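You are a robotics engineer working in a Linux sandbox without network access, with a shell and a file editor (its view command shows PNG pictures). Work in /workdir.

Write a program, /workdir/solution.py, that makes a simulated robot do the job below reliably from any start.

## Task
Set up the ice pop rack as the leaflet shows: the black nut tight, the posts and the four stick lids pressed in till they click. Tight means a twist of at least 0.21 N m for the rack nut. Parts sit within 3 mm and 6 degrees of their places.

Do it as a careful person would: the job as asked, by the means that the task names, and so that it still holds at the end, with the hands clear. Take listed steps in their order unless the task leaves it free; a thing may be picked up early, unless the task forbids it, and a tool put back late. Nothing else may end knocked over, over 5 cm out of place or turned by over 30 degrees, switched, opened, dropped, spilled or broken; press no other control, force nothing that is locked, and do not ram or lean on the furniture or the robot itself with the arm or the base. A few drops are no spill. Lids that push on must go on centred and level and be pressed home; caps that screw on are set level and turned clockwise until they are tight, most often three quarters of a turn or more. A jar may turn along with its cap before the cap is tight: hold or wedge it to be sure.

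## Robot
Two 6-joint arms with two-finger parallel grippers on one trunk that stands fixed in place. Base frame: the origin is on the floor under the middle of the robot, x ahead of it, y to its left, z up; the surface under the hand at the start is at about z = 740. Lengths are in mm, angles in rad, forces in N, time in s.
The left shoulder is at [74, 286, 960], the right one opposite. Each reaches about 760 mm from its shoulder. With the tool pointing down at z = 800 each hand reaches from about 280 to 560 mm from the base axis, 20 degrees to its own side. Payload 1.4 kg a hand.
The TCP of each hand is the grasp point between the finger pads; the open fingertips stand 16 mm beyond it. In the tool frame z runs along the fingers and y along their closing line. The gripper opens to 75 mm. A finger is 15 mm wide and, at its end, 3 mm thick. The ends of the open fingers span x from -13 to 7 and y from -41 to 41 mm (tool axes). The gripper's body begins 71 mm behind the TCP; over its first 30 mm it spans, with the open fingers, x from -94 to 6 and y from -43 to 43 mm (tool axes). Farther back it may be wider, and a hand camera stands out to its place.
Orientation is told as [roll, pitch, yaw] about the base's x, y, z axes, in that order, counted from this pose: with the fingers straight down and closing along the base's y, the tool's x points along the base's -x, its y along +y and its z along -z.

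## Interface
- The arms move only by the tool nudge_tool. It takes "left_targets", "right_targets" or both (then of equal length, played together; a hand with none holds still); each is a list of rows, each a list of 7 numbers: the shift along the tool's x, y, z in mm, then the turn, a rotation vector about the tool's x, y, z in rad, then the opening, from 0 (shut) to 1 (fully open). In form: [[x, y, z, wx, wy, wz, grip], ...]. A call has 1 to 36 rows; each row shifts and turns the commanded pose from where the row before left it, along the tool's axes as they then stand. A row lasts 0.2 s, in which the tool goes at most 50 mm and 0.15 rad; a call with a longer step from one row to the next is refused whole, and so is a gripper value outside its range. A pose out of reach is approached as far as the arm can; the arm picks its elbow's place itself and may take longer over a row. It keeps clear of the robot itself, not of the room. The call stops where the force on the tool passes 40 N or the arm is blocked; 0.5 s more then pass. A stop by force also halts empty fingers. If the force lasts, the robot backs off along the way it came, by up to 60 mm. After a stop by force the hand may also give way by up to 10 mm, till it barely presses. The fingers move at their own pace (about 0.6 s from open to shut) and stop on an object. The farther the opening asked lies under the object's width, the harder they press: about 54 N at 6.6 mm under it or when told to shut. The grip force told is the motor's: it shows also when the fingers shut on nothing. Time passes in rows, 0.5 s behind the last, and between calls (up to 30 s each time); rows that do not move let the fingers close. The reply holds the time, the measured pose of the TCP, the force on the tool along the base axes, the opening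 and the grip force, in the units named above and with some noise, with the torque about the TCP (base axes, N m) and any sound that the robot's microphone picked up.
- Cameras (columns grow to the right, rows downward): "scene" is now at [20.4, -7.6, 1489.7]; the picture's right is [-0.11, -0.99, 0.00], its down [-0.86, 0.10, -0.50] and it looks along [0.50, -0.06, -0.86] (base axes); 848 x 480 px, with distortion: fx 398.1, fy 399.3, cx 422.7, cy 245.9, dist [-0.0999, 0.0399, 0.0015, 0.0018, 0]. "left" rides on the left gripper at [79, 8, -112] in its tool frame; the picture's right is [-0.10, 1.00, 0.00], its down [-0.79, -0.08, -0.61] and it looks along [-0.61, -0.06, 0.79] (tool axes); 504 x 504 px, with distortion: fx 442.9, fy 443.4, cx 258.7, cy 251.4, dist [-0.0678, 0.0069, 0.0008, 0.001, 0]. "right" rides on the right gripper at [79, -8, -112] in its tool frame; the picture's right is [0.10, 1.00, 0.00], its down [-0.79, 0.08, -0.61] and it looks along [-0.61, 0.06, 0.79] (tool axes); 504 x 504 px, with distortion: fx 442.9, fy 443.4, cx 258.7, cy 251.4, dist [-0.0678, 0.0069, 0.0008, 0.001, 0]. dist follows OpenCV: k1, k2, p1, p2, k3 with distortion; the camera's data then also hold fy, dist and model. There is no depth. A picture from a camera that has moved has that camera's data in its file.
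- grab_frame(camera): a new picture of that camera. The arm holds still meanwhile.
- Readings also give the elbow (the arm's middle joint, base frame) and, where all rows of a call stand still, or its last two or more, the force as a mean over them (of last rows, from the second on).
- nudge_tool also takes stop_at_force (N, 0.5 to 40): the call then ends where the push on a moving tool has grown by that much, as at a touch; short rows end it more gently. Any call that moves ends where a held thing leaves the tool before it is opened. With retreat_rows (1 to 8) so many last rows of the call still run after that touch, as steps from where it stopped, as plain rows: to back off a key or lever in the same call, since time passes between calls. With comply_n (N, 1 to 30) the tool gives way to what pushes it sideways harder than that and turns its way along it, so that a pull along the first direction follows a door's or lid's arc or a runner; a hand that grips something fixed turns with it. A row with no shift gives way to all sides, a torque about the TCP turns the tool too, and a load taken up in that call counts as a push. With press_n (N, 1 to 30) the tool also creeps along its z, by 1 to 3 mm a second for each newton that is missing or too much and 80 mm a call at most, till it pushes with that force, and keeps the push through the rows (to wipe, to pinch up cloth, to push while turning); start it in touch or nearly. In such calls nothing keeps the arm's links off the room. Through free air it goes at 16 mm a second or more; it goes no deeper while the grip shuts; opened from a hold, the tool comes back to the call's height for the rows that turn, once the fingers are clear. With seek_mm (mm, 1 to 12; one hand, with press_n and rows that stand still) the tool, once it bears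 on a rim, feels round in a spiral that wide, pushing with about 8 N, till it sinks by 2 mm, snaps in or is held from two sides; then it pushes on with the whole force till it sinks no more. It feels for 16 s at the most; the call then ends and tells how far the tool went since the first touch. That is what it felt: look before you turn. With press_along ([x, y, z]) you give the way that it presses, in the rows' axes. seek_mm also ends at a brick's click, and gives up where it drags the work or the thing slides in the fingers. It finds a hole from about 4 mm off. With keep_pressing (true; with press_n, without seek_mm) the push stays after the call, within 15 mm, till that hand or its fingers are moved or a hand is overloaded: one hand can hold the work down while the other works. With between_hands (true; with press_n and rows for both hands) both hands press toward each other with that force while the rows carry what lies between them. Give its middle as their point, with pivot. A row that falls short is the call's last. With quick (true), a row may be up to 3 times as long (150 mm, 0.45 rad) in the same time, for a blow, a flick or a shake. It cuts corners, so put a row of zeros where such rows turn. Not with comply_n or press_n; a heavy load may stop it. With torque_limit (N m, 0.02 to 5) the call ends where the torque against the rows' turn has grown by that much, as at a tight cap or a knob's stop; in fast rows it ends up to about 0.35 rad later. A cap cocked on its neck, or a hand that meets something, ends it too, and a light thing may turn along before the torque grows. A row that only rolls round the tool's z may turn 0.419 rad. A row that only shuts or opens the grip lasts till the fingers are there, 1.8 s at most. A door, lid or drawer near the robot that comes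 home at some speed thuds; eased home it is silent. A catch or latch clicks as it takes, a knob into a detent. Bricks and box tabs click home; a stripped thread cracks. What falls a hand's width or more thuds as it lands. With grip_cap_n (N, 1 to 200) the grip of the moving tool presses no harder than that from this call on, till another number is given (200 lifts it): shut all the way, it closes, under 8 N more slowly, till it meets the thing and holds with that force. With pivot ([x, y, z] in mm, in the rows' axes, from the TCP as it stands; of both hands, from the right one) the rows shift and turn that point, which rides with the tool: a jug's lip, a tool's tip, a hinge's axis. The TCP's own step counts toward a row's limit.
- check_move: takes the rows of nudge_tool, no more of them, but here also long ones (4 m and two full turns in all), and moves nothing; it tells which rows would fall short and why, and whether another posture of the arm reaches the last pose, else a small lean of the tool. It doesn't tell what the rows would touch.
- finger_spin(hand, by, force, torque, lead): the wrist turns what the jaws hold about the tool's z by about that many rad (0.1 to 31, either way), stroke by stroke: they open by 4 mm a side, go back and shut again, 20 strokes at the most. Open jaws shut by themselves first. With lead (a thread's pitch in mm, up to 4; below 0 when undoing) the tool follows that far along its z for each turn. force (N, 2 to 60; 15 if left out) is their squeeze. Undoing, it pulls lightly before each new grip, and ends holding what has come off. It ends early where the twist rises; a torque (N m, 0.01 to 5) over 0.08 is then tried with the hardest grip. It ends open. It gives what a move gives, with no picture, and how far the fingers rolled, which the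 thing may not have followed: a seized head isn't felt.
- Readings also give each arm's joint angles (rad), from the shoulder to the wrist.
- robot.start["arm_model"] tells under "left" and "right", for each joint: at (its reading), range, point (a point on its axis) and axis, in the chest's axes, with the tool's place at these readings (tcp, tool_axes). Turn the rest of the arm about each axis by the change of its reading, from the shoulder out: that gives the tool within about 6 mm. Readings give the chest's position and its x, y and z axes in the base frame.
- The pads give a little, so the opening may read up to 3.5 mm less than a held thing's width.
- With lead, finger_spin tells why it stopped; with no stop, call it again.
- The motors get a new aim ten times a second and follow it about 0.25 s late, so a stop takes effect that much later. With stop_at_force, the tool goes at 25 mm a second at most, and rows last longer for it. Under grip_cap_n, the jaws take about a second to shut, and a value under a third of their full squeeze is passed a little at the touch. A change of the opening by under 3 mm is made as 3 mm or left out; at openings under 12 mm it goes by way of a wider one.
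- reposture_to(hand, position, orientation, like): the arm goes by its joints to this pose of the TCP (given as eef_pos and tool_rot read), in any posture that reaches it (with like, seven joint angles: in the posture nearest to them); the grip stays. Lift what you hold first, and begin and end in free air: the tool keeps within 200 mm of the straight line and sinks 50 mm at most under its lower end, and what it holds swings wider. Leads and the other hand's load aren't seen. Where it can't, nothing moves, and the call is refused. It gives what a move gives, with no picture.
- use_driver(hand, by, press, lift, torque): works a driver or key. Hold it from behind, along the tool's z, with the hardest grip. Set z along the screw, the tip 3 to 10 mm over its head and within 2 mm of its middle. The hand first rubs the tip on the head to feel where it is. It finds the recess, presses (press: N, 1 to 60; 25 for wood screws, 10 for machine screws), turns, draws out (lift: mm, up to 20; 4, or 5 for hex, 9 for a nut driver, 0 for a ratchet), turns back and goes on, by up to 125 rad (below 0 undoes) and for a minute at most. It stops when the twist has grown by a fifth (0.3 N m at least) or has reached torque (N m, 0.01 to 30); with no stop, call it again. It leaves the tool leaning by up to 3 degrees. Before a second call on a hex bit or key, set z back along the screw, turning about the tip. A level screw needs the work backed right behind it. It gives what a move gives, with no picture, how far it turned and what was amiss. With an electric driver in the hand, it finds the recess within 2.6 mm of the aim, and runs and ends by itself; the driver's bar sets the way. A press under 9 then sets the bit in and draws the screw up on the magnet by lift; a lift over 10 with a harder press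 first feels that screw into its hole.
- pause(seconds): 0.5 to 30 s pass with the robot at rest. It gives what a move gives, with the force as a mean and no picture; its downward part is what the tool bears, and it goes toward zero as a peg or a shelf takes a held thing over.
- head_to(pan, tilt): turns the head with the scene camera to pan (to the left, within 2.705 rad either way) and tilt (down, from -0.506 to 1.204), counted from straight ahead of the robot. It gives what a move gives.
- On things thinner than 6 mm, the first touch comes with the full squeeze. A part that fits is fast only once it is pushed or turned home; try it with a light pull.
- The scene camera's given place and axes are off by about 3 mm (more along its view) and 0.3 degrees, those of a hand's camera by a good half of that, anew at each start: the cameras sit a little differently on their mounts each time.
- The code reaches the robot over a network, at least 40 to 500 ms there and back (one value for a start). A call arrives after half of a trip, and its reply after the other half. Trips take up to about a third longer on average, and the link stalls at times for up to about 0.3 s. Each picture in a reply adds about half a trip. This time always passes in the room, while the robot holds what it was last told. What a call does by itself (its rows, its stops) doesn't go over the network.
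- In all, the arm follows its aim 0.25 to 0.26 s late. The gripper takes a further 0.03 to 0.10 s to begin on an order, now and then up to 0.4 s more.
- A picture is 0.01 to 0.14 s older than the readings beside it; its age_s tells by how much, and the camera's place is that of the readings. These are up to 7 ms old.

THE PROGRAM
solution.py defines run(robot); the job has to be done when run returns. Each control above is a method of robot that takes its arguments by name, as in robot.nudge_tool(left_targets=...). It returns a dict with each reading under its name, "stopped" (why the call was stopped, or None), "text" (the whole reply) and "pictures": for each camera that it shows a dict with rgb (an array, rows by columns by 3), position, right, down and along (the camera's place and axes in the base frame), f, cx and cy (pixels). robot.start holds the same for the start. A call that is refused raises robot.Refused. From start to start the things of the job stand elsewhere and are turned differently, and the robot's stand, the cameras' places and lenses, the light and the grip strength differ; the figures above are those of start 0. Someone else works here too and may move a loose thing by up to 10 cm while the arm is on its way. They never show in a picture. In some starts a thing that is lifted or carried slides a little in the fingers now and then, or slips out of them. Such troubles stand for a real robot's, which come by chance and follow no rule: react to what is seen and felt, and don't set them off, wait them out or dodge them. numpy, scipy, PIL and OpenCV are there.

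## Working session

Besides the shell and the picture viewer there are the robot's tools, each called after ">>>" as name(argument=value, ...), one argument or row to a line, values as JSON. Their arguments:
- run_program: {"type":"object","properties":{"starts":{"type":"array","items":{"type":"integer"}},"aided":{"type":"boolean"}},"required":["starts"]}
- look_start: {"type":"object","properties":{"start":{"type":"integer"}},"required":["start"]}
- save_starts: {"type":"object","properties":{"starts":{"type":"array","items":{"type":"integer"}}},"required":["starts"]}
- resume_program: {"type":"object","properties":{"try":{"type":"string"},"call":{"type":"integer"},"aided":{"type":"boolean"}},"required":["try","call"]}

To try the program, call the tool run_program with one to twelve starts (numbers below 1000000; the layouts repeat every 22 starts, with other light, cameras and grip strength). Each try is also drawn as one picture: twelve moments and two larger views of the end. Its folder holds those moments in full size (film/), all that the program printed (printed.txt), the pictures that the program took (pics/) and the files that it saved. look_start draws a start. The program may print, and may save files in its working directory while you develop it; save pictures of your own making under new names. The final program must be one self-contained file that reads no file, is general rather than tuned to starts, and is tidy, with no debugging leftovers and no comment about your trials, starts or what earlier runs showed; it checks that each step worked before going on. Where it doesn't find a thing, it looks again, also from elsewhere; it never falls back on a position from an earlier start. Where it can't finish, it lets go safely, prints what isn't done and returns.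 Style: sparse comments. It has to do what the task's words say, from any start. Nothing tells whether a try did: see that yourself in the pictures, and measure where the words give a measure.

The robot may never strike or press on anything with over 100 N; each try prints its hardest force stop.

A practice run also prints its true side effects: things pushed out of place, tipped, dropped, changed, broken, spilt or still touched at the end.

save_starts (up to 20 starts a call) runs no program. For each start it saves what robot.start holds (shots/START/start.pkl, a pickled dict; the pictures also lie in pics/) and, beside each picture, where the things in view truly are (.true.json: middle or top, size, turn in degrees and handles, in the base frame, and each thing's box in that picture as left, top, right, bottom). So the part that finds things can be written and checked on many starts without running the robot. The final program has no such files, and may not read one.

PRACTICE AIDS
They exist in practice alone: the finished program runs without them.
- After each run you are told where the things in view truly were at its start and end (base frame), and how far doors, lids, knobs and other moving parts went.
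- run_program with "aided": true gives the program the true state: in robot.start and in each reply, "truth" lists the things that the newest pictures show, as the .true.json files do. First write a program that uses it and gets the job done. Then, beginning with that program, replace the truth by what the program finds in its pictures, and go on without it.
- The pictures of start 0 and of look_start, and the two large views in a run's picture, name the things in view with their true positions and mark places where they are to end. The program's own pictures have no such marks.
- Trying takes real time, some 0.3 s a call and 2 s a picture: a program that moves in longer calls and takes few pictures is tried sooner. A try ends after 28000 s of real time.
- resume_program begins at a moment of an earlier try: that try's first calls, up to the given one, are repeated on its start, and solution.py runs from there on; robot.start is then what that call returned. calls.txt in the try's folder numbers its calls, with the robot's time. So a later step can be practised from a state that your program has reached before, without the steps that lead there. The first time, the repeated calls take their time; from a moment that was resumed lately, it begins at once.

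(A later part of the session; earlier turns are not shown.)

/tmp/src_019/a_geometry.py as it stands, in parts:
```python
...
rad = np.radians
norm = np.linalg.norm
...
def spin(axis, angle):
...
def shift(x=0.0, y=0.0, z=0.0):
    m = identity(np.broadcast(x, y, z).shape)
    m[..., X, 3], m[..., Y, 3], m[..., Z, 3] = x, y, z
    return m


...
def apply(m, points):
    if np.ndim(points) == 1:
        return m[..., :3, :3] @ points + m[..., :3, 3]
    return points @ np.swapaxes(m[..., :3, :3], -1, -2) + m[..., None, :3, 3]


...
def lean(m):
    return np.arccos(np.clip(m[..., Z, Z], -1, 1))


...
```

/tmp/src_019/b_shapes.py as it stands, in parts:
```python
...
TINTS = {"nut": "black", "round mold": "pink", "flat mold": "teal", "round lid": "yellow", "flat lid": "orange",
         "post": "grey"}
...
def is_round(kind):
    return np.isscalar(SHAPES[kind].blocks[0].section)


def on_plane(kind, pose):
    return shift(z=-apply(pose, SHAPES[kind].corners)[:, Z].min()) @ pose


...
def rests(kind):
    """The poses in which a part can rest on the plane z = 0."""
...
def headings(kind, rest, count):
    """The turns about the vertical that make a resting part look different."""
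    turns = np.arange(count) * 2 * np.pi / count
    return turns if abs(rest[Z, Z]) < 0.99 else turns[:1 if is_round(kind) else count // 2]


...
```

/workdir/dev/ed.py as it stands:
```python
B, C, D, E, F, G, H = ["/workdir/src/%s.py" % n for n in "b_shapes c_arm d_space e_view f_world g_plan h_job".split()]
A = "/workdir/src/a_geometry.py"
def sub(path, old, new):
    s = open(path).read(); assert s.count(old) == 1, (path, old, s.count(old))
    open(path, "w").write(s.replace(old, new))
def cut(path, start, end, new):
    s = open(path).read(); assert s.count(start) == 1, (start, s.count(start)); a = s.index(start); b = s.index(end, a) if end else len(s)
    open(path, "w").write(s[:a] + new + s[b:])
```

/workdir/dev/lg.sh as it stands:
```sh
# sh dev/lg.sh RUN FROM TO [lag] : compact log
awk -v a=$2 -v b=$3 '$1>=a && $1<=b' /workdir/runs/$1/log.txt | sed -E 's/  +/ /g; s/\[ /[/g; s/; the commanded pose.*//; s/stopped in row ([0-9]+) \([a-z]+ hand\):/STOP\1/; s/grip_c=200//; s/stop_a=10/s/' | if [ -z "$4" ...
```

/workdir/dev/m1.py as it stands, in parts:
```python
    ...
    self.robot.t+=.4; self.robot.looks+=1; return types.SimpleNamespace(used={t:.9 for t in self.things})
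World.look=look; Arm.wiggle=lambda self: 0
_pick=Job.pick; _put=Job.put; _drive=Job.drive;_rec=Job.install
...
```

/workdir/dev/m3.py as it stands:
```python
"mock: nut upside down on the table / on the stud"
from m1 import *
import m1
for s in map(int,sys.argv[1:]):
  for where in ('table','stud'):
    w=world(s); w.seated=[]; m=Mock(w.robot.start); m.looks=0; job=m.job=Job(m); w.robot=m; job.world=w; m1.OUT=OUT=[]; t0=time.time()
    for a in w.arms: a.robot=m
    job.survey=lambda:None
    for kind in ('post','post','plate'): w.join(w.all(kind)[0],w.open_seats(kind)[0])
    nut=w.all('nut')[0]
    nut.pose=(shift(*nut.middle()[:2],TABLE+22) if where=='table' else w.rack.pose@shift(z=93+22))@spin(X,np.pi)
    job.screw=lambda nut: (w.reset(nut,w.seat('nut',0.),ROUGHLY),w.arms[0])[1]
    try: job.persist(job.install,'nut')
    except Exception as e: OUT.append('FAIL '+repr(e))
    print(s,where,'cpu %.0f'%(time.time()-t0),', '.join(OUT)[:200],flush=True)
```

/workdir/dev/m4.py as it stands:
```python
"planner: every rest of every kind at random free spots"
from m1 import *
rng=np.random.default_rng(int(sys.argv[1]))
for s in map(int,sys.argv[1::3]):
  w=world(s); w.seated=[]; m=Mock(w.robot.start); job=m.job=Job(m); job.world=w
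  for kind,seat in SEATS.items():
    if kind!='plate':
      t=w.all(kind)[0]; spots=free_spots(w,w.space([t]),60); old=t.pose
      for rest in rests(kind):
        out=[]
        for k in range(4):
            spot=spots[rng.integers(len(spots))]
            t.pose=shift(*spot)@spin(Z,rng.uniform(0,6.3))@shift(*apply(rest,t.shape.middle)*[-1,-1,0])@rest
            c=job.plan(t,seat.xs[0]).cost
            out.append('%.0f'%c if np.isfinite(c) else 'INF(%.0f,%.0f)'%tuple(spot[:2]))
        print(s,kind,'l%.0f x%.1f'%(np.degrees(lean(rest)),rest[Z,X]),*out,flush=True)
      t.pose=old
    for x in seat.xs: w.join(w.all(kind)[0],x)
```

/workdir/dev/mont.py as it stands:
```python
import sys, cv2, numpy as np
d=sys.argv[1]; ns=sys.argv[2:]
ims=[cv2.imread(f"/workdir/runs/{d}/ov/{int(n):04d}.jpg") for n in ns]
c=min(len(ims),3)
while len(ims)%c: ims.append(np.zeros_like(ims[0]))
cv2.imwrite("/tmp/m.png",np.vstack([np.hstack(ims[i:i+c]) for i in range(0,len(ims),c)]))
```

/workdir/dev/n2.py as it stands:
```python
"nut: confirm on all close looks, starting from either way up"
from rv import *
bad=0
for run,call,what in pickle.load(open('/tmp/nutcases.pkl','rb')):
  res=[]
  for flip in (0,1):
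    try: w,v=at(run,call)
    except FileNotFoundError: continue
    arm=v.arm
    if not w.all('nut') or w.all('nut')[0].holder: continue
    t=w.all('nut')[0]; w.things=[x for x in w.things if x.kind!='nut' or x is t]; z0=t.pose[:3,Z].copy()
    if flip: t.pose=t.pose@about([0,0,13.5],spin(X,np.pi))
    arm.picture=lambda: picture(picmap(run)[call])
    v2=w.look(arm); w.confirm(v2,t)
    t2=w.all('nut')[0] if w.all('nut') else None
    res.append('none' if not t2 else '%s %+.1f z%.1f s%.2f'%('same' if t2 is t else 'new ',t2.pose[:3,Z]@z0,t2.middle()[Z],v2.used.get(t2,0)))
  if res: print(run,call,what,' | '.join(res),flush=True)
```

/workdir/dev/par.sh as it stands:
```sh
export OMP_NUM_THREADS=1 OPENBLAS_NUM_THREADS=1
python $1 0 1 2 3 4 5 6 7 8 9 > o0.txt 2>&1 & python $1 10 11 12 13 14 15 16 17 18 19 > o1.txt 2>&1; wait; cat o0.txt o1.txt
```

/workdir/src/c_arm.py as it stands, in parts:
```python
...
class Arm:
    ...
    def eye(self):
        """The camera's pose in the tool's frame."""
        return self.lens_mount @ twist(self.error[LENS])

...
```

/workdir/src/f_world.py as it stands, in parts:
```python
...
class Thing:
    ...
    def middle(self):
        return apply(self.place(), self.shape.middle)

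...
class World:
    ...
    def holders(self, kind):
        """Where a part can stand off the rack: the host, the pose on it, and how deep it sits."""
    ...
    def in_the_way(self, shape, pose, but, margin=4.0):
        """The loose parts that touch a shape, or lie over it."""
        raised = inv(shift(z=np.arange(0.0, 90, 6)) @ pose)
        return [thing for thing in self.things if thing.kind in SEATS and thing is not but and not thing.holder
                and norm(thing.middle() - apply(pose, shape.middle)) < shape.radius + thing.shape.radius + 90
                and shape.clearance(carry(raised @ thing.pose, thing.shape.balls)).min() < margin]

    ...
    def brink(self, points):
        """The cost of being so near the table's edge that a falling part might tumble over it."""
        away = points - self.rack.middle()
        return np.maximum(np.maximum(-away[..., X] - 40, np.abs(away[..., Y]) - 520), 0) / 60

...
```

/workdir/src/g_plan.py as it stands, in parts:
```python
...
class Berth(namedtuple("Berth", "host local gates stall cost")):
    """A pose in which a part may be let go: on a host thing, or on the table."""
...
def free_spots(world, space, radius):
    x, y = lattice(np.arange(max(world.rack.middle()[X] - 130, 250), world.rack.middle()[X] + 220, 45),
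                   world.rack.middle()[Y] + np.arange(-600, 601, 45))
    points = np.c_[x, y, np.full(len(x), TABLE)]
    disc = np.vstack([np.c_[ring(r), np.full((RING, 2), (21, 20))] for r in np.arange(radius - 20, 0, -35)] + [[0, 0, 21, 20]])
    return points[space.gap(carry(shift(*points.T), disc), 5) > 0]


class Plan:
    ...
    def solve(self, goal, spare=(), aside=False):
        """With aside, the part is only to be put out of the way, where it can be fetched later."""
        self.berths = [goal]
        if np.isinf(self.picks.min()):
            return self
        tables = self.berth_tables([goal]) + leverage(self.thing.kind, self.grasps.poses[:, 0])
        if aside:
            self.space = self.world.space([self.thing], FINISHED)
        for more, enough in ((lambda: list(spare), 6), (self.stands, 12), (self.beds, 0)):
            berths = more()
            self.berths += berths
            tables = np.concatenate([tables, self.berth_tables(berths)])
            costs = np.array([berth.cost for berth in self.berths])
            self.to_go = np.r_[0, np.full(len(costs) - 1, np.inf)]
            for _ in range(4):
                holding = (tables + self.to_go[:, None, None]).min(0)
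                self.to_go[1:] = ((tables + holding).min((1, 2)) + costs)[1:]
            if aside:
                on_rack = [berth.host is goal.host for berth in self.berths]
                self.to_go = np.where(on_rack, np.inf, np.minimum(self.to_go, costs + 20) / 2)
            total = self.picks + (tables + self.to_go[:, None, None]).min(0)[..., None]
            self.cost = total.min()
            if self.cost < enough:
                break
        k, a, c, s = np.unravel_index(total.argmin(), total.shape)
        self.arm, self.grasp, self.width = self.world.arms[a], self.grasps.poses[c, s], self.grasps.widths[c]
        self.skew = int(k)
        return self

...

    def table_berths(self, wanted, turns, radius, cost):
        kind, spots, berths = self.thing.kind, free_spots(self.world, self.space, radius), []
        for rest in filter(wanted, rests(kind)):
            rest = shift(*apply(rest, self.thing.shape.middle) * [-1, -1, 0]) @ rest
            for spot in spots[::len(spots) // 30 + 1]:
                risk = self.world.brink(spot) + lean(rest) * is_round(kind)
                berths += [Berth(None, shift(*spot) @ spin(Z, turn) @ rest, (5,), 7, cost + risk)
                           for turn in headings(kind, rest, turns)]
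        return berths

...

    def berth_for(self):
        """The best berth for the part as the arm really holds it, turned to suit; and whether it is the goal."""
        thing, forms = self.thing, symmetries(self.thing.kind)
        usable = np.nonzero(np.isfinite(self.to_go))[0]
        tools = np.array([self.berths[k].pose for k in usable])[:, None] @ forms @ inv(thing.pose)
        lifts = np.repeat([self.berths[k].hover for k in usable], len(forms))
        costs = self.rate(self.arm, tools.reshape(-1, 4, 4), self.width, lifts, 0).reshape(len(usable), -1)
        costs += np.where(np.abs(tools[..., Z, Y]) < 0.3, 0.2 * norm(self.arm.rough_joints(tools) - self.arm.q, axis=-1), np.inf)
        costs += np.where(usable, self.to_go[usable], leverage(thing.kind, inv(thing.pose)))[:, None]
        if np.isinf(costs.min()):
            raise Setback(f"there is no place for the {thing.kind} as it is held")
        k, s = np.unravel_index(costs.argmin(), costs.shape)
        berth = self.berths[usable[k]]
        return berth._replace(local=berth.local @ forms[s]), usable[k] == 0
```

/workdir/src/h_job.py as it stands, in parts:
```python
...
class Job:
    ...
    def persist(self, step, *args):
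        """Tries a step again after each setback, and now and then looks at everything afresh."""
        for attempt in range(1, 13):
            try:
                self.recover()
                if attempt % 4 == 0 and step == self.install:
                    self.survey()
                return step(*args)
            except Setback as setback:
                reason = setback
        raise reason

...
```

```bash
cd /workdir/dev; cat > /tmp/e1.py <<'EOF'
from ed import *
cut(G,'    def table_berths(self','    def berth_for(self','''    def table_berths(self, rest, turns, radius, cost):
        kind, spots = self.thing.kind, free_spots(self.world, self.space, radius)
        spots = spots[::len(spots) // 30 + 1]
        costs = cost + self.world.brink(spots) + lean(rest) * is_round(kind)
        if self.aside:
            costs += np.maximum(200 - norm(spots - self.thing.middle(), axis=1), 0) / 25
        rest = shift(*apply(rest, self.thing.shape.middle) * [-1, -1, 0]) @ rest
        return [Berth(None, shift(*spot) @ spin(Z, turn) @ rest, (5,), 7, cost)
                for spot, cost in zip(spots, costs) for turn in headings(kind, rest, turns)]

    def stands(self):
        """Berths that leave the part upright."""
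        kind, world = self.thing.kind, self.world
        if kind in ("nut", "round mold", "flat mold"):
            return self.table_berths(np.eye(4), 8, 45, 3)
        berths = [Berth(host, local, (depth,), 4, 3.5 + world.brink((host.pose @ local)[:3, 3]))
                  for host, local, depth in world.holders(kind)]
        return [berth for berth in berths if not world.in_the_way(self.thing.shape, berth.pose, self.thing)]

    def beds(self):
        """Berths that leave the part lying; a nut that is upside down rocks the last bit of the way by itself."""
        kind = self.thing.kind
        if kind == "plate":
            return []
        rest = max((rest for rest in rests(kind) if lean(rest) < 2.6), key=lambda rest: lean(rest) + abs(rest[Z, X]))
        if kind == "nut" and lean(self.thing.pose) > 2.6:
            rest = on_plane(kind, spin(Y, rad(15)) @ rest)
        return self.table_berths(rest, 12, 62, 4.5)

''')
sub(G,'''        self.berths = [goal]
''','''        self.berths, self.aside = [goal], aside
''')
EOF
PYTHONPATH=. python /tmp/e1.py; cat > /tmp/t.py <<'EOF'
import sys; sys.path.insert(0,'/workdir/dev')
from m1 import *
for kind in TINTS:
    a=min((rest for rest in rests(kind) if abs(rest[Z, Z]) < 0.9), key=lambda rest: -lean(rest) - abs(rest[Z, X]))
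    b=max((rest for rest in rests(kind) if lean(rest) < 2.6), key=lambda rest: lean(rest) + abs(rest[Z, X]))
    print(kind,np.allclose(a,b),[r.round(2).tolist() for r in rests(kind) if r[Z,Z]>.99])
EOF
python /tmp/t.py; sed -i 's/for attempt in range(1, 13)/&/' m3.py; sed -i "s/try: job.persist(job.install,'nut')/try: job.install('nut')/" m3.py; time sh par.sh m3.py
```

```text
nut True [[[1.0, 0.0, 0.0, 0.0], [0.0, 1.0, 0.0, 0.0], [0.0, 0.0, 1.0, 0.0], [0.0, 0.0, 0.0, 1.0]]]
round mold True [[[1.0, 0.0, 0.0, 0.0], [0.0, 1.0, 0.0, 0.0], [0.0, 0.0, 1.0, 0.0], [0.0, 0.0, 0.0, 1.0]]]
flat mold True [[[1.0, 0.0, 0.0, 0.0], [0.0, 1.0, 0.0, 0.0], [0.0, 0.0, 1.0, 0.0], [0.0, 0.0, 0.0, 1.0]], [[0.0, -1.0, 0.0, 0.0], [1.0, 0.0, 0.0, 0.0], [0.0, 0.0, 1.0, 0.0], [0.0, 0.0, 0.0, 1.0]]]
round lid True []
flat lid True []
post True []
0 table cpu 3 nut L130, FAIL AttributeError("'types.SimpleNamespace' object has no attribute 'eye'")
0 stud cpu 2 nut R100, FAIL AttributeError("'types.SimpleNamespace' object has no attribute 'eye'")
1 table cpu 2 nut L150, FAIL AttributeError("'types.SimpleNamespace' object has no attribute 'eye'")
1 stud cpu 2 nut L100, FAIL AttributeError("'types.SimpleNamespace' object has no attribute 'eye'")
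2 table cpu 3 nut L150, FAIL AttributeError("'types.SimpleNamespace' object has no attribute 'eye'")
2 stud cpu 3 nut L100, FAIL AttributeError("'types.SimpleNamespace' object has no attribute 'eye'")
3 table cpu 3 nut R130, FAIL AttributeError("'types.SimpleNamespace' object has no attribute 'eye'")
3 stud cpu 2 nut L100, FAIL AttributeError("'types.SimpleNamespace' object has no attribute 'eye'")
4 table cpu 2 nut R150, FAIL AttributeError("'types.SimpleNamespace' object has no attribute 'eye'")
4 stud cpu 2 nut R100, FAIL AttributeError("'types.SimpleNamespace' object has no attribute 'eye'")
5 table cpu 1 nut L150, FAIL AttributeError("'types.SimpleNamespace' object has no attribute 'eye'")
5 stud cpu 2 nut R100, FAIL AttributeError("'types.SimpleNamespace' object has no attribute 'eye'")
6 table cpu 3 nut L150, FAIL AttributeError("'types.SimpleNamespace' object has no attribute 'eye'")
6 stud cpu 3 nut L100, FAIL AttributeError("'types.SimpleNamespace' object has no attribute 'eye'")
7 table cpu 2 nut L150, FAIL AttributeError("'types.SimpleNamespace' object has no attribute 'eye'")
7 stud cpu 3 nut L100, FAIL AttributeError("'types.SimpleNamespace' object has no attribute 'eye'")
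8 table cpu 3 fmold L0, !!the nut cannot be brought to its place, FAIL Setback('the nut cannot be brought to its place')
8 stud cpu 2 nut L100, FAIL AttributeError("'types.SimpleNamespace' object has no attribute 'eye'")
9 table cpu 2 nut L150, FAIL AttributeError("'types.SimpleNamespace' object has no attribute 'eye'")
9 stud cpu 2 nut L100, FAIL AttributeError("'types.SimpleNamespace' object has no attribute 'eye'")
10 table cpu 3 nut R130, FAIL AttributeError("'types.SimpleNamespace' object has no attribute 'eye'")
10 stud cpu 2 nut R150, FAIL AttributeError("'types.SimpleNamespace' object has no attribute 'eye'")
11 table cpu 2 nut L150, FAIL AttributeError("'types.SimpleNamespace' object has no attribute 'eye'")
11 stud cpu 3 nut L150, FAIL AttributeError("'types.SimpleNamespace' object has no attribute 'eye'")
12 table cpu 2 nut L130, FAIL AttributeError("'types.SimpleNamespace' object has no attribute 'eye'")
12 stud cpu 2 nut L100, FAIL AttributeError("'types.SimpleNamespace' object has no attribute 'eye'")
13 table cpu 2 nut L150, FAIL AttributeError("'types.SimpleNamespace' object has no attribute 'eye'")
13 stud cpu 3 nut L100, FAIL AttributeError("'types.SimpleNamespace' object has no attribute 'eye'")
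14 table cpu 3 nut L130, FAIL AttributeError("'types.SimpleNamespace' object has no attribute 'eye'")
14 stud cpu 3 nut L150, FAIL AttributeError("'types.SimpleNamespace' object has no attribute 'eye'")
15 table cpu 2 nut L130, FAIL AttributeError("'types.SimpleNamespace' object has no attribute 'eye'")
15 stud cpu 2 nut R100, FAIL AttributeError("'types.SimpleNamespace' object has no attribute 'eye'")
16 table cpu 3 nut L150, FAIL AttributeError("'types.SimpleNamespace' object has no attribute 'eye'")
16 stud cpu 3 nut R100, FAIL AttributeError("'types.SimpleNamespace' object has no attribute 'eye'")
17 table cpu 3 nut R130, FAIL AttributeError("'types.SimpleNamespace' object has no attribute 'eye'")
17 stud cpu 3 nut R100, FAIL AttributeError("'types.SimpleNamespace' object has no attribute 'eye'")
18 table cpu 2 nut L150, FAIL AttributeError("'types.SimpleNamespace' object has no attribute 'eye'")
18 stud cpu 2 nut L100, FAIL AttributeError("'types.SimpleNamespace' object has no attribute 'eye'")
19 table cpu 2 nut L150, FAIL AttributeError("'types.SimpleNamespace' object has no attribute 'eye'")
19 stud cpu 2 nut L100, FAIL AttributeError("'types.SimpleNamespace' object has no attribute 'eye'")
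real	0m53.047s
user	1m39.132s
sys	0m1.865s
```

```bash
cd /workdir/dev; sed -i 's/^World.look=look;/World.look=look; World.turn_round=lambda *a: None;/' m1.py; time sh par.sh m3.py
```

```text
0 table cpu 4 nut L130, nut L80
0 stud cpu 3 nut R100, nut R80
1 table cpu 3 nut L150, nut L80
1 stud cpu 3 nut L100, nut L80
2 table cpu 3 nut L150, nut L80
2 stud cpu 3 nut L100, nut L80
3 table cpu 3 nut R130, nut R50
3 stud cpu 3 nut L100, nut L80
4 table cpu 3 nut R150, nut R80
4 stud cpu 3 nut R100, nut R80
5 table cpu 2 nut L150, nut L90
5 stud cpu 2 nut R100, nut R80
6 table cpu 3 nut L150, nut L80
6 stud cpu 2 nut L100, nut L50
7 table cpu 3 nut L150, nut L80
7 stud cpu 3 nut L100, nut L80
8 table cpu 2 fmold L0, !!the nut cannot be brought to its place, FAIL Setback('the nut cannot be brought to its place')
8 stud cpu 3 nut L100, nut L80
9 table cpu 3 nut L150, nut L80
9 stud cpu 3 nut L100, nut L80
10 table cpu 3 nut R130, nut R50
10 stud cpu 3 nut R150, nut R80
11 table cpu 3 nut L150, nut L80
11 stud cpu 3 nut L150, nut L80
12 table cpu 3 nut L130, nut L80
12 stud cpu 3 nut L100, nut L80
13 table cpu 3 nut L150, nut L80
13 stud cpu 3 nut L100, nut L80
14 table cpu 3 nut L130, nut L80
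14 stud cpu 3 nut L150, nut L70
15 table cpu 3 nut L130, nut L80
15 stud cpu 3 nut R100, nut R80
16 table cpu 4 nut L150, nut R80
16 stud cpu 4 nut R100, nut R80
17 table cpu 3 nut R130, nut R50
17 stud cpu 4 nut R100, nut L50
18 table cpu 3 nut L150, nut L80
18 stud cpu 3 nut L100, nut L80
19 table cpu 3 nut L150, nut L80
19 stud cpu 3 nut L100, nut L80
real	1m5.318s
user	2m0.448s
sys	0m1.998s
```

```bash
cd /workdir; for s in 30 35 37; do echo "== $s"; grep -a -E "SETBACK|DROP|J.pick|W.lose|identified" runs/020_start$s/log.txt | sed -E 's/  +/ /g' | cut -c1-120 | awk 'NR<=75'; done | head -190
```

```text
== 30
 26 48.2 J.pick post[420.9 287.3 793.4] l0 left w18 pitch50 skew0 cost3.2
 38 91.9 ## FORCED DROP post row 16 of 17 [ 470.5 -185.7 823. ] 
 39 93.1 !! SETBACK the left arm was stopped: forced drop
 39 93.1 W.lose post[ 470.5 -185.7 823. ] l0
 55 148.1 identified post[ 497. -120.4 759.3] l89 [-45.3 -89.1 1.9]
 55 148.1 J.pick post[412. 336.3 793.1] l0 left w18 pitch50 skew0 cost3.2
 80 198.1 J.pick post[ 468.5 -186.9 794. ] l0 right w18 pitch0 skew0 cost0.4
105 235.1 J.pick post[ 498.2 -122.2 758.5] l89 right w18 pitch80 skew0 cost15.3
107 242.5 !! SETBACK the post lies otherwise than expected
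107 242.5 J.pick post[ 498. -121.6 759.5] l91 right w18 pitch90 skew0 cost16.1
124 272.4 J.pick post[ 381.7 -599.4 748.8] l90 right w18 pitch60 skew0 cost6.4
126 274.8 W.lose post[ 382.1 -600.4 746.5] l90
146 308.9 J.pick post[465.8 97.8 794. ] l0 left w18 pitch0 skew0 cost0.4
169 345.0 J.pick round lid[ 616.3 -201.7 762.3] l110 right w6 pitch70 skew0 cost8.4
182 366.6 ## FORCED DROP round lid row 1 of 6 [ 642.1 -296. 783.6] 
183 367.7 !! SETBACK the right arm was stopped: forced drop
183 367.7 W.lose round lid[ 642.3 -296.4 783.9] l108
188 377.4 identified round lid[ 621.5 -210.8 761.6] l109 [-30.4 89.3 -33.3]
188 377.4 J.pick plate[614.3 4.4 756.3] l0 right w23 pitch33 skew0 cost0.2
198 391.4 ## FORCED DROP plate row 1 of 9 [587.5 7. 861.2] 
199 392.5 !! SETBACK the right arm was stopped: forced drop
199 392.5 W.lose plate[586.5 7.1 862. ] l3
206 410.6 identified plate[601.8 3.7 756.4] l2 [ 4.3 0.1 99.9]
206 410.6 J.pick plate[601.8 3.7 756.4] l2 right w23 pitch42 skew0 cost2.3
230 448.4 J.pick nut[462.9 235. 758.6] l0 left w29 pitch40 skew0 cost0.2
240 467.5 ## FORCED DROP nut row 11 of 13 [468.5 -44.3 872.4] heard: snap
241 468.8 !! SETBACK the left arm was stopped: forced drop
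241 468.8 W.lose nut[468.6 -43.6 871.7] l1
247 485.4 identified nut[260.3 157.3 755. ] l112 [ 93. 0.8 -36.8]
247 485.4 J.pick nut[260.3 157.3 755. ] l112 left w29 pitch90 skew0 cost3.6
250 495.8 W.lose nut[260.3 157.3 755. ] l112
250 495.8 !! SETBACK the nut is not where it was
263 522.9 identified nut[499.3 338. 763. ] l94 [-10.7 99.1 -7.8]
263 522.9 J.pick flat mold[499.6 381.5 792. ] l0 left w47 pitch10 skew0 cost1.5
273 548.6 ## FORCED DROP flat mold row 1 of 4 [475.7 430.4 806.6] heard: snap
274 549.9 !! SETBACK the left arm was stopped: forced drop
274 549.9 W.lose flat mold[475.6 430.3 806.9] l1
300 598.2 identified nut[484.5 1.9 844.1] l0 [ -0. 0. 100.]
300 598.2 identified round mold[360.9 76.1 783.3] l0 [ -0. 0.3 100. ]
300 598.2 identified round mold[316.7 333.7 784.5] l0 [ 0. -0.3 100. ]
300 598.2 identified flat mold[493.9 165.9 783.5] l0 [ -0. -0.1 100. ]
300 598.2 identified flat mold[453.9 465.1 752.7] l84 [-29.5 95. 10. ]
300 598.2 identified round lid[ 498.5 -526.4 762. ] l109 [-21.6 -92.1 -32.4]
300 598.2 identified round lid[ 619. -207.7 768.9] l114 [-26.8 87.1 -41.2]
300 598.2 identified flat lid[ 344. -312.3 762.2] l113 [ 68. 62.2 -38.9]
300 598.2 identified flat lid[ 327.4 -457.6 760.3] l105 [-91.3 32.3 -25.1]
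300 598.2 J.pick nut[484.3 2. 844.2] l0 right w29 pitch20 skew0 cost0.1
426 881.4 J.pick round mold[359.6 76.5 783.8] l0 right w40 pitch20 skew0 cost0.1
445 914.8 J.pick round mold[316.8 333.9 785. ] l0 left w40 pitch20 skew0 cost0.1
466 950.6 J.pick flat mold[493.6 165.7 783.8] l0 left w47 pitch50 skew0 cost1.9
476 966.8 ## FORCED DROP flat mold row 5 of 19 [501.9 103.2 904.6] heard: thud
477 968.1 !! SETBACK the left arm was stopped: forced drop
477 968.1 W.lose flat mold[501.4 103.4 903.7] l4
482 976.0 identified flat mold[520.6 198.3 762.6] l80 [31.1 93.5 16.9]
482 976.0 J.pick flat mold[454.3 465.5 752.4] l84 left w47 pitch50 skew0 cost5.0
491 995.6 !! SETBACK there is no place for the flat mold as it is held
493 998.5 !! SETBACK there is no place for the flat mold as it is held
496 1005.2 W.lose flat mold[473.4 479. 754.6] l88
502 1017.9 identified flat mold[474.2 478.7 752. ] l85 [-50.3 85.9 9.5]
502 1017.9 J.pick flat mold[474.2 478.7 752. ] l85 left w47 pitch50 skew0 cost4.4
510 1035.8 !! SETBACK there is no place for the flat mold as it is held
513 1042.1 !! SETBACK the left arm was stopped: stopped in row 9 (left hand): the held thing left the tool; the commande
513 1042.1 W.lose flat mold[511.6 311.4 891.1] l75
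539 1100.3 identified flat mold[509.9 416.3 762.6] l93 [-13.4 99. -4.6]
539 1100.3 identified flat mold[520. 198.6 763. ] l80 [31.2 93.4 17.4]
539 1100.3 identified round lid[ 499.4 -525.9 761.7] l110 [-21.1 -91.8 -33.5]
539 1100.3 identified round lid[ 619.2 -209.5 766.6] l112 [-27.7 88.8 -36.7]
539 1100.3 identified flat lid[ 327.9 -456.6 761.3] l106 [-91. 30.9 -27.5]
539 1100.3 identified flat lid[ 344.2 -313.4 759.7] l107 [ 66.5 69. -28.6]
539 1100.3 J.pick flat mold[509.9 416.5 762.5] l93 left w30 pitch80 skew0 cost3.1
628 1288.7 !! SETBACK the flat mold does not go in
630 1290.6 !! SETBACK there is no place for the flat mold as it is held
632 1299.9 W.lose flat mold[429.8 480.3 765.2] l77
638 1315.0 identified flat mold[434.4 478.8 759. ] l85 [-85.7 50.9 8.3]
638 1315.0 J.pick flat mold[434.4 478.8 759. ] l85 left w30 pitch60 skew0 cost3.5
== 35
 26 54.2 J.pick post[331.5 158.9 793.4] l0 right w18 pitch10 skew0 cost2.2
 51 120.5 J.pick post[340.1 207.6 793.4] l0 left w18 pitch0 skew0 cost0.4
 73 157.7 J.pick round lid[ 505.4 -187.2 768.9] l98 right w6 pitch80 skew0 cost7.5
 84 180.0 ## FORCED DROP round lid row 5 of 14 [ 511. -455.6 789.5] heard: snap
 85 181.2 !! SETBACK the right arm was stopped: forced drop
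 85 181.2 W.lose round lid[ 510.7 -456.7 789.7] l104
 90 189.9 identified round lid[ 541. -351.5 761.8] l109 [ 3.4 94.6 -32.1]
 90 189.9 J.pick plate[ 499.8 -131.8 756.4] l0 left w23 pitch25 skew0 cost0.0
103 212.5 ## FORCED DROP plate row 2 of 9 [ 482.9 -137.8 875.1] heard: snap
104 214.2 !! SETBACK the left arm was stopped: forced drop
104 214.2 W.lose plate[ 482.1 -137.7 877. ] l7
110 226.2 identified plate[ 487. -137.8 756.3] l0 [ 0.8 -0.4 100. ]
110 226.2 J.pick plate[ 487. -137.8 756.3] l0 right w23 pitch25 skew0 cost0.6
136 269.2 J.pick nut[255.3 336.8 749.3] l0 left w29 pitch30 skew0 cost0.4
146 292.0 ## FORCED DROP nut row 13 of 17 [ 395.4 -122.1 871.3] heard: snapheard: thud
147 293.2 !! SETBACK the left arm was stopped: forced drop
147 293.2 W.lose nut[ 394.8 -123.1 869.6] l1
153 310.6 identified nut[472.7 -85.5 755.9] l88 [52. 85.4 2.8]
153 310.6 J.pick nut[472.7 -85.5 755.9] l88 left w29 pitch60 skew6 cost8.6
261 582.9 J.pick round mold[223.4 12.1 783.5] l0 right w40 pitch10 skew0 cost0.0
282 620.9 J.pick round mold[475.4 290.8 783.9] l0 left w40 pitch40 skew0 cost0.2
306 661.6 J.pick flat mold[261.7 -68. 784.4] l0 right w30 pitch10 skew0 cost0.0
328 709.1 J.pick flat mold[199.2 182.7 752.5] l85 left w38 pitch100 skew0 cost8.8
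331 721.1 !! SETBACK the flat mold lies otherwise than expected
331 721.1 J.pick flat mold[199.6 181.9 752.5] l85 left w38 pitch90 skew0 cost8.9
333 727.2 W.lose flat mold[199.6 181.9 752.5] l85
352 760.9 J.pick flat mold[340. 329.5 752. ] l85 right w47 pitch40 skew0 cost1.7
373 802.3 J.pick round lid[ 540.8 -351. 762.8] l109 right w14 pitch70 skew0 cost6.0
397 848.5 J.pick round lid[ 376.1 -203. 838.1] l0 right w14 pitch10 skew0 cost0.0
426 896.5 J.pick round lid[ 268.3 -163.7 763.7] l110 right w14 pitch70 skew0 cost8.0
448 935.1 J.pick round lid[ 375.8 -203. 838.2] l0 right w14 pitch10 skew0 cost0.0
472 976.2 J.pick flat lid[ 245.8 -322.6 757.5] l107 right w10 pitch110 skew0 cost12.8
489 1012.2 J.pick flat lid[ 520. -299.3 758.4] l107 right w18 pitch80 skew0 cost5.8
511 1053.1 J.pick flat lid[ 427.9 -499.6 804.9] l0 right w8 pitch10 skew0 cost0.0
535 1092.0 J.pick flat lid[ 421. -364.8 756.8] l96 right w10 pitch100 skew0 cost12.8
553 1123.0 J.pick flat lid[ 340. -658.6 758.4] l107 right w18 pitch80 skew0 cost5.8
574 1157.8 J.pick flat lid[ 427.2 -499.8 804.9] l0 right w8 pitch10 skew0 cost0.0
== 37
 26 53.5 J.pick post[393.3 316.2 793.4] l0 left w18 pitch30 skew0 cost2.7
 36 98.7 ## FORCED DROP post row 10 of 20 [516.1 72.4 863.6] 
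 37 100.1 !! SETBACK the left arm was stopped: forced drop
 37 100.1 W.lose post[516.8 72.4 863.6] l6
 43 117.0 identified post[609.3 126.8 749.2] l87 [ 33.2 -94.2 5.2]
 43 117.0 J.pick post[393.5 365.2 793.1] l0 left w18 pitch50 skew0 cost3.2
106 220.5 J.pick post[ 465.9 -142.6 794. ] l0 right w18 pitch0 skew0 cost0.4
138 272.6 J.pick post[608.6 126.5 749.2] l87 left w18 pitch90 skew0 cost18.1
151 306.7 ## FORCED DROP post row 41 of 43 [470.4 477.9 770.8] 
152 307.9 !! SETBACK the left arm was stopped: forced drop
152 307.9 W.lose post[469.8 477.6 769.1] l90
157 320.1 identified post[475.9 476.8 748.6] l92 [-48.7 87.3 -3.8]
157 320.1 J.pick post[475.9 476.8 748.6] l92 left w18 pitch60 skew0 cost6.5
159 328.6 W.lose post[475.8 476.7 748.6] l92
159 328.6 !! SETBACK the post is not where it was
163 338.6 identified post[529.1 425.9 748.1] l93 [-79.1 60.9 -5.1]
163 338.6 J.pick post[529.1 425.9 748.1] l93 left w18 pitch40 skew0 cost6.2
165 348.4 W.lose post[529.5 426.2 747.9] l90
165 348.4 !! SETBACK something stands too close to the post
190 407.2 identified nut[728. 386.1 749.1] l0 [ 0. -0. 100.]
190 407.2 identified round mold[299.8 314. 782.8] l0 [ -0. -0.1 100. ]
190 407.2 identified round mold[512.9 388.7 788. ] l0 [ 0.1 -0.2 100. ]
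190 407.2 identified flat mold[627.4 168.9 781.5] l0 [ -0.1 -0.1 100. ]
190 407.2 identified flat mold[359.3 247.7 789.5] l0 [ -0.2 0.1 100. ]
190 407.2 identified round lid[ 547.3 -377.4 761.3] l110 [ 93.6 4.9 -34.8]
190 407.2 identified round lid[ 306.7 -371.6 765.2] l109 [ 41.2 85.1 -32.5]
190 407.2 identified flat lid[335.1 -38.6 758.6] l107 [-13.9 94.8 -28.7]
190 407.2 identified flat lid[ 597.8 -249.7 756.7] l107 [-27.1 -91.8 -28.9]
204 467.0 identified post[529.3 426.1 750.5] l90 [-79.8 60.2 -0.8]
204 467.0 J.pick post[529.3 426.1 750.5] l90 left w18 pitch40 skew0 cost8.6
207 484.1 W.lose post[529.2 426.1 750.8] l90
207 484.1 !! SETBACK the post is not where it was
219 512.6 identified post[530. 425.5 750.5] l96 [-78.9 60.6 -10.3]
219 512.6 J.pick post[530. 425.5 750.5] l96 left w18 pitch50 skew0 cost10.7
221 526.3 W.lose post[530.1 425.6 750.6] l96
221 526.3 !! SETBACK the post is not where it was
256 620.4 identified post[529.7 424.3 752.8] l94 [-78.6 61.5 -6.2]
256 620.4 J.pick post[529.7 424.3 752.8] l94 left w18 pitch40 skew0 cost7.5
259 650.1 W.lose post[529.7 424.3 752.8] l94
259 650.1 !! SETBACK the post is not where it was
263 662.7 identified post[530.5 424.9 751.8] l96 [-76.8 63.4 -9.7]
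263 662.7 J.pick post[530.5 424.9 751.8] l96 left w18 pitch70 skew0 cost5.3
265 669.9 !! SETBACK the post lies otherwise than expected
290 728.9 identified nut[729.3 385.7 749. ] l0 [ -0. 0. 100.]
290 728.9 identified round mold[299.7 314.6 783.9] l0 [ -0.1 -0.1 100. ]
290 728.9 identified round mold[511.9 389. 789.6] l0 [ 0.2 -0.3 100. ]
290 728.9 identified flat mold[359.6 248.4 789.3] l0 [ 0.1 -0.1 100. ]
290 728.9 identified flat mold[629.2 169.7 780.3] l0 [ -0.1 0.1 100. ]
290 728.9 identified round lid[ 306.9 -371.2 765.9] l112 [ 41.4 82.8 -37.9]
290 728.9 identified round lid[ 546.4 -376.1 763.1] l111 [ 93.5 3.3 -35.3]
290 728.9 identified flat lid[336.1 -38.9 758.2] l107 [-13.9 94.8 -28.6]
290 728.9 identified flat lid[ 597. -248. 758.8] l107 [-26.8 -91.9 -29.1]
304 798.5 identified post[529.7 425.3 749.7] l91 [-79.4 60.8 -1.7]
304 798.5 J.pick post[529.7 425.3 749.7] l91 left w18 pitch70 skew5 cost11.2
373 914.7 !! SETBACK the post does not go in
425 989.9 !! SETBACK the post does not go in
428 1000.9 W.lose post[471.6 480.1 748.4] l92
438 1023.7 W.lose flat mold[359.7 247.7 790.7] l0
442 1032.3 identified post[484.1 202.8 751.4] l83 [90.8 40. 12.5]
442 1032.3 J.pick post[484.1 202.8 751.4] l83 left w18 pitch60 skew4 cost12.3
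444 1049.6 !! SETBACK the post lies otherwise than expected
448 1061.1 identified flat mold[297. 244.7 752. ] l88 [-99.7 7.8 2.9]
448 1061.1 J.pick post[487. 201.6 750.4] l89 left w18 pitch90 skew0 cost14.9
470 1102.6 J.pick post[519.7 479. 748.8] l90 left w18 pitch60 skew0 cost6.5
490 1138.0 J.pick post[468.5 142. 794.1] l0 left w18 pitch0 skew0 cost0.4
512 1174.5 J.pick flat lid[ 596.3 -247.8 758.4] l107 right w18 pitch70 skew0 cost8.3
526 1201.9 ## FORCED DROP flat lid row 2 of 21 [ 561. -199.6 809.1] heard: snap
527 1203.2 !! SETBACK the right arm was stopped: forced drop
527 1203.2 W.lose flat lid[ 561.5 -199.4 809.4] l86
534 1223.3 identified flat lid[ 579.1 -230.6 757.6] l106 [-17.5 -94.6 -27.3]
534 1223.3 J.pick flat lid[ 579.1 -230.6 757.6] l106 right w18 pitch60 skew0 cost7.7
552 1260.0 J.pick plate[635. -62.2 756.2] l0 right w42 pitch25 skew0 cost2.1
583 1310.0 J.pick nut[729.1 385.5 749.5] l0 left w29 pitch50 skew0 cost0.4
593 1331.7 ## FORCED DROP nut row 3 of 17 [693.5 349.3 866.3] heard: snap
594 1333.1 !! SETBACK the left arm was stopped: forced drop
```

```bash
cd /workdir; python dev/mont.py 020_start37 157 159 163 165 207 221 259 265 306; W=200 sh dev/lg.sh 020_start37 155 166
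```

```text
155 317.1 look 0.2s mold board 0.70 d2.1; round mold 0.76 d3.0; nut 0.84 d3.7;
156 320.1 - l 7 at [346.7 335.4 928.4] F [0.9 -0.6 -0.2] Tz 0.01 w 74.5 
157 320.1 look 0.2s mold board 0.77 d0.3; round mold 0.83 d0.2; round mold 0.83 d1.0;
157 320.1 identified post[475.9 476.8 748.6] l92 [-48.7 87.3 -3.8]
157 320.1 J.pick post[475.9 476.8 748.6] l92 left w18 pitch60 skew0 cost6.5
158 328.6 - l 13 at [444.6 522.2 810.9] F [-1.1 -0.1 -0.8] Tz 0.00 w 74.5 
159 328.6 W.lose post[475.8 476.7 748.6] l92
159 328.6 look 0.4s plate 0.58 d1.3; mold board 0.68 d0.5; round mold 0.70 d0.1; nut 0.81 d0.6; BAD post 0.03/1.00
159 328.6 !! SETBACK the post is not where it was
159 328.6 J.install post
159 328.6 J.scan (39, 3) 2
160 336.0 - l 19 at [511.1 376.1 949.4] F [1.4 -0.3 -0.1] Tz 0.04 w 74.5 
161 336.0 look 0.2s mold board 0.80 d1.4; round mold 0.91 d1.6;
162 338.6 - l 5 at [520.3 418.8 915.8] F [0.3 -0.2 0.5] Tz 0.01 w 74.5 
163 338.6 look 0.2s mold board 0.87 d1.3; round mold 0.83 d1.0;
163 338.6 identified post[529.1 425.9 748.1] l93 [-79.1 60.9 -5.1]
163 338.6 J.pick post[529.1 425.9 748.1] l93 left w18 pitch40 skew0 cost6.2
164 348.4 - l 21 at [470.2 469.9 793.4] F [-0.5 0.5 0.2] Tz 0.00 w 74.5 
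165 348.4 look 0.3s plate 0.52 d1.8; mold board 0.68 d0.9; round mold 0.88 d0.8; post 0.51 d0.8;
165 348.4 W.lose post[529.5 426.2 747.9] l90
165 348.4 !! SETBACK something stands too close to the post
165 348.4 J.survey
165 348.4 J.scan (462, 3) 12
166 356.2 - l 21 at [359.5 93.9 1168.9] F [-0.3 1.8 -2.3] Tz 0.01 w 74.5 [ WARN:0@0.030] global loadsave.cpp:275 findDecoder imread_('/workdir/runs/020_start37/ov/0306.jpg'): can't open/read file: check file path/integrity
Traceback (most recent call last):
  File "/workdir/dev/mont.py", line 6, in <module>
    cv2.imwrite("/tmp/m.png",np.vstack([np.hstack(ims[i:i+c]) for i in range(0,len(ims),c)]))
                                        ~~~~~~~~~^^^^^^^^^^^^
ValueError: all the input arrays must have same number of dimensions, but the array at index 0 has 3 dimension(s) and the array at index 2 has 1 dimension(s)
```

View /tmp/m.png

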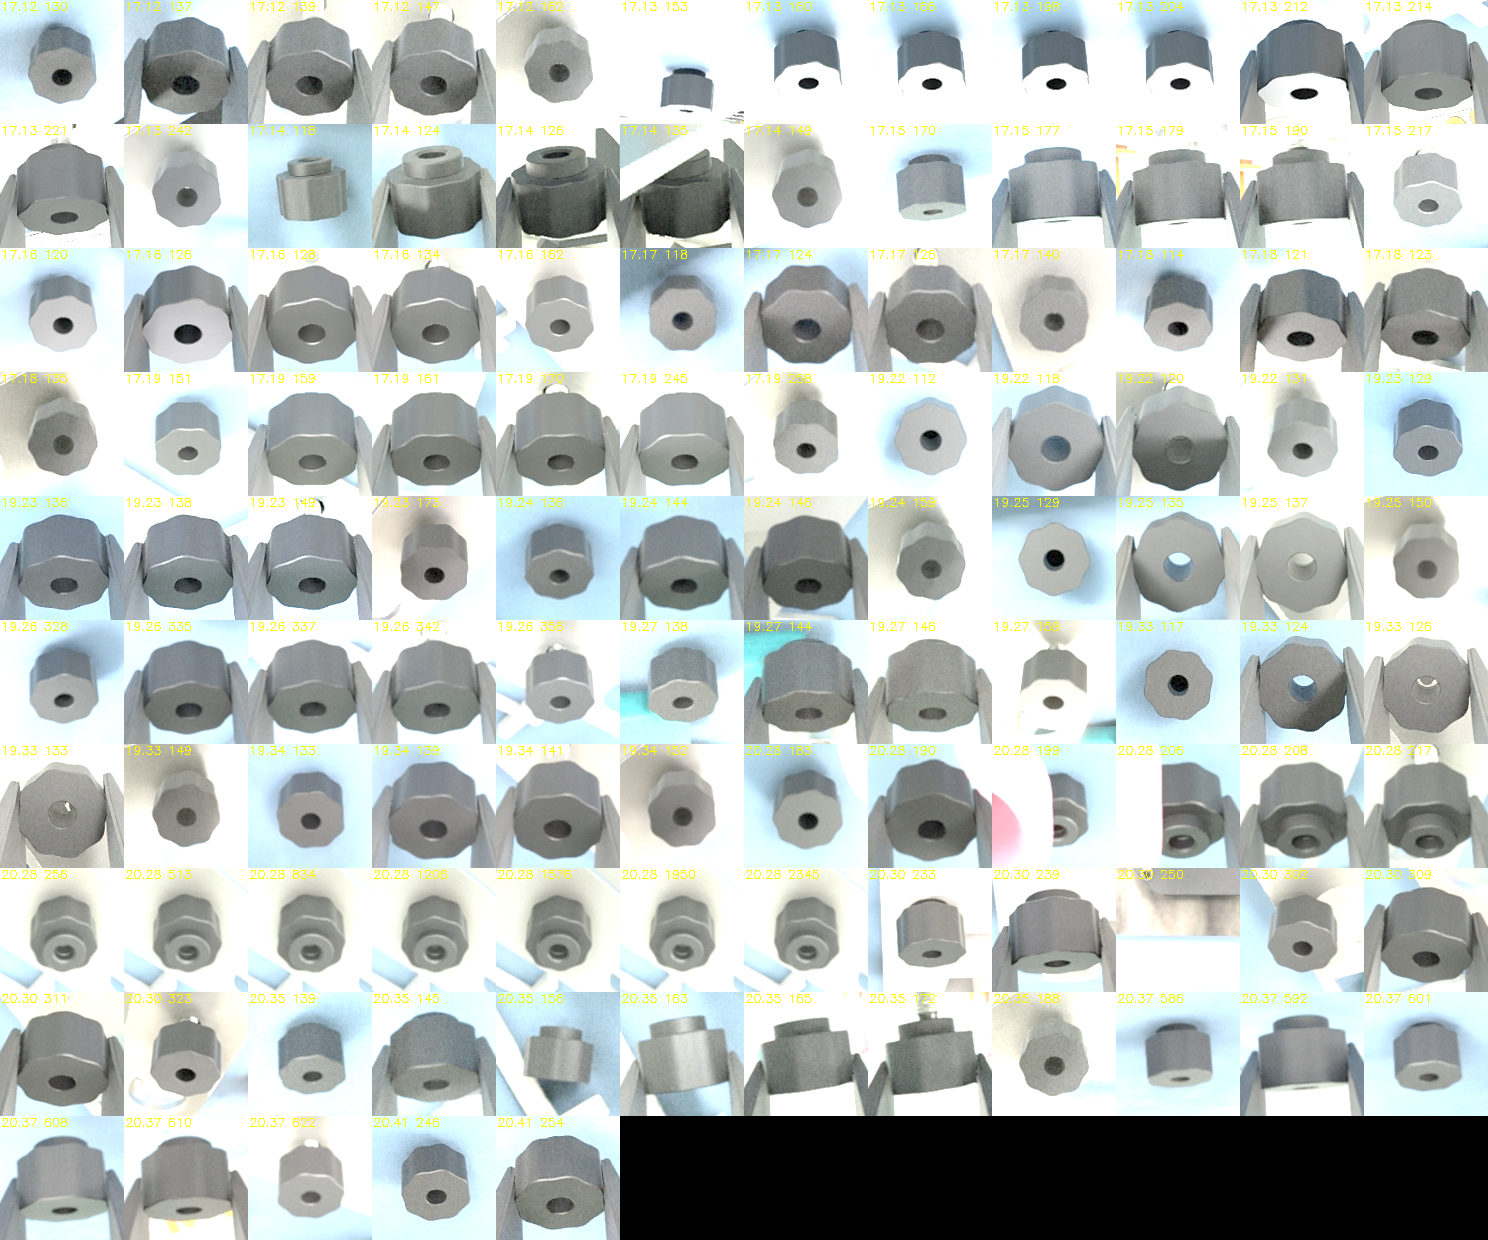

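```bash
cd /workdir; python dev/mont.py 020_start37 157 159 163 165 207 221 259 265; W=200 sh dev/lg.sh 020_start37 205 207;  W=200 sh dev/lg.sh 020_start37 220 221; W=200 sh dev/lg.sh 020_start37 258 259; W=200 sh dev/lg.sh 020_start37 304 330 | grep -v " - l"
```

```text
205 480.1 - r 19 at [202.4 -486.7 983.8] F [0.7 -1.7 -0.1] Tz 0.01 w 74.8 
206 484.1 - l 15 at [473. 472.5 796.7] F [-1.3 -1.9 0. ] Tz -0.01 w 74.5 
207 484.1 look 0.4s plate 0.54 d1.0; mold board 0.70 d0.8; round mold 0.85 d1.3; nut 0.76 d1.5; BAD post 0.49/1.00
207 484.1 W.lose post[529.2 426.1 750.8] l90
207 484.1 !! SETBACK the post is not where it was
207 484.1 J.install post
207 484.1 J.scan (39, 3) 2
220 526.3 - l 22 at [476.5 468.2 802.3] F [0.9 1.7 -0.3] Tz 0.02 w 74.5 
221 526.3 look 0.4s plate 0.63 d1.1; mold board 0.76 d0.8; round mold 0.87 d1.0; BAD post 0.43/1.00
221 526.3 W.lose post[530.1 425.6 750.6] l96
221 526.3 !! SETBACK the post is not where it was
221 526.3 J.install post
221 526.3 J.scan (40, 3) 2
258 650.1 - l 15 at [505.4 460.2 795.4] F [-1.5 -0.8 -0.3] Tz 0.01 w 74.5 
259 650.1 look 0.5s mold board 0.65 d0.9; flat mold 0.86 d1.1; round mold 0.81 d0.8; BAD plate 0.48/0.70 post 0.39/1.00
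259 650.1 W.lose post[529.7 424.3 752.8] l94
259 650.1 !! SETBACK the post is not where it was
259 650.1 J.install post
259 650.1 J.scan (40, 3) 2
304 798.5 look 0.2s base 0.92 d2.4; mold board 0.78 d2.7; round mold 0.81 d2.5; round mold 0.84 d2.6;
304 798.5 identified post[529.7 425.3 749.7] l91 [-79.4 60.8 -1.7]
304 798.5 J.pick post[529.7 425.3 749.7] l91 left w18 pitch70 skew5 cost11.2
305 813.9 - r 30 at [200.7 -486.9 981.2] F [1.2 -1.1 0.3] Tz 0.01 w 74.8 
307 816.9 look 0.4s round mold 0.80 d2.5; post 0.73 d2.0;
316 829.2 tracked [3. 0.3 3. ] [-0.1 -0.5 0.1]
316 829.2 regained round mold [0.2 -14.2 0.1] was 0.03
316 829.2 look 1.0s post 0.61 d4.4; round mold 0.79 d14.7;
316 829.2 J.put post[528.6 419.4 768.8] l86 left w18 pitch70 skew5 cost11.2
317 836.0 J.lower left base[468.4 141.7 752.5] l0
318 836.0 tracked [-1.2 -0.3 0.8] [0.2 7.3 -0. ]
318 836.0 look 0.9s flat mold 0.68 d1.7; post 0.72 d1.9; nut 0.60 d0.4;
320 839.4 tracked [0.6 0.1 0.9] [0.5 -5. -0.4]
320 839.4 look 0.8s flat mold 0.62 d1.4; post 0.68 d2.7;
325 845.7 look 0.8s flat mold 0.66 d1.4; post 0.69 d0.4; nut 0.66 d2.0;
329 852.1 look 0.8s flat mold 0.65 d1.7; post 0.65 d1.2; nut 0.58 d1.8;
```

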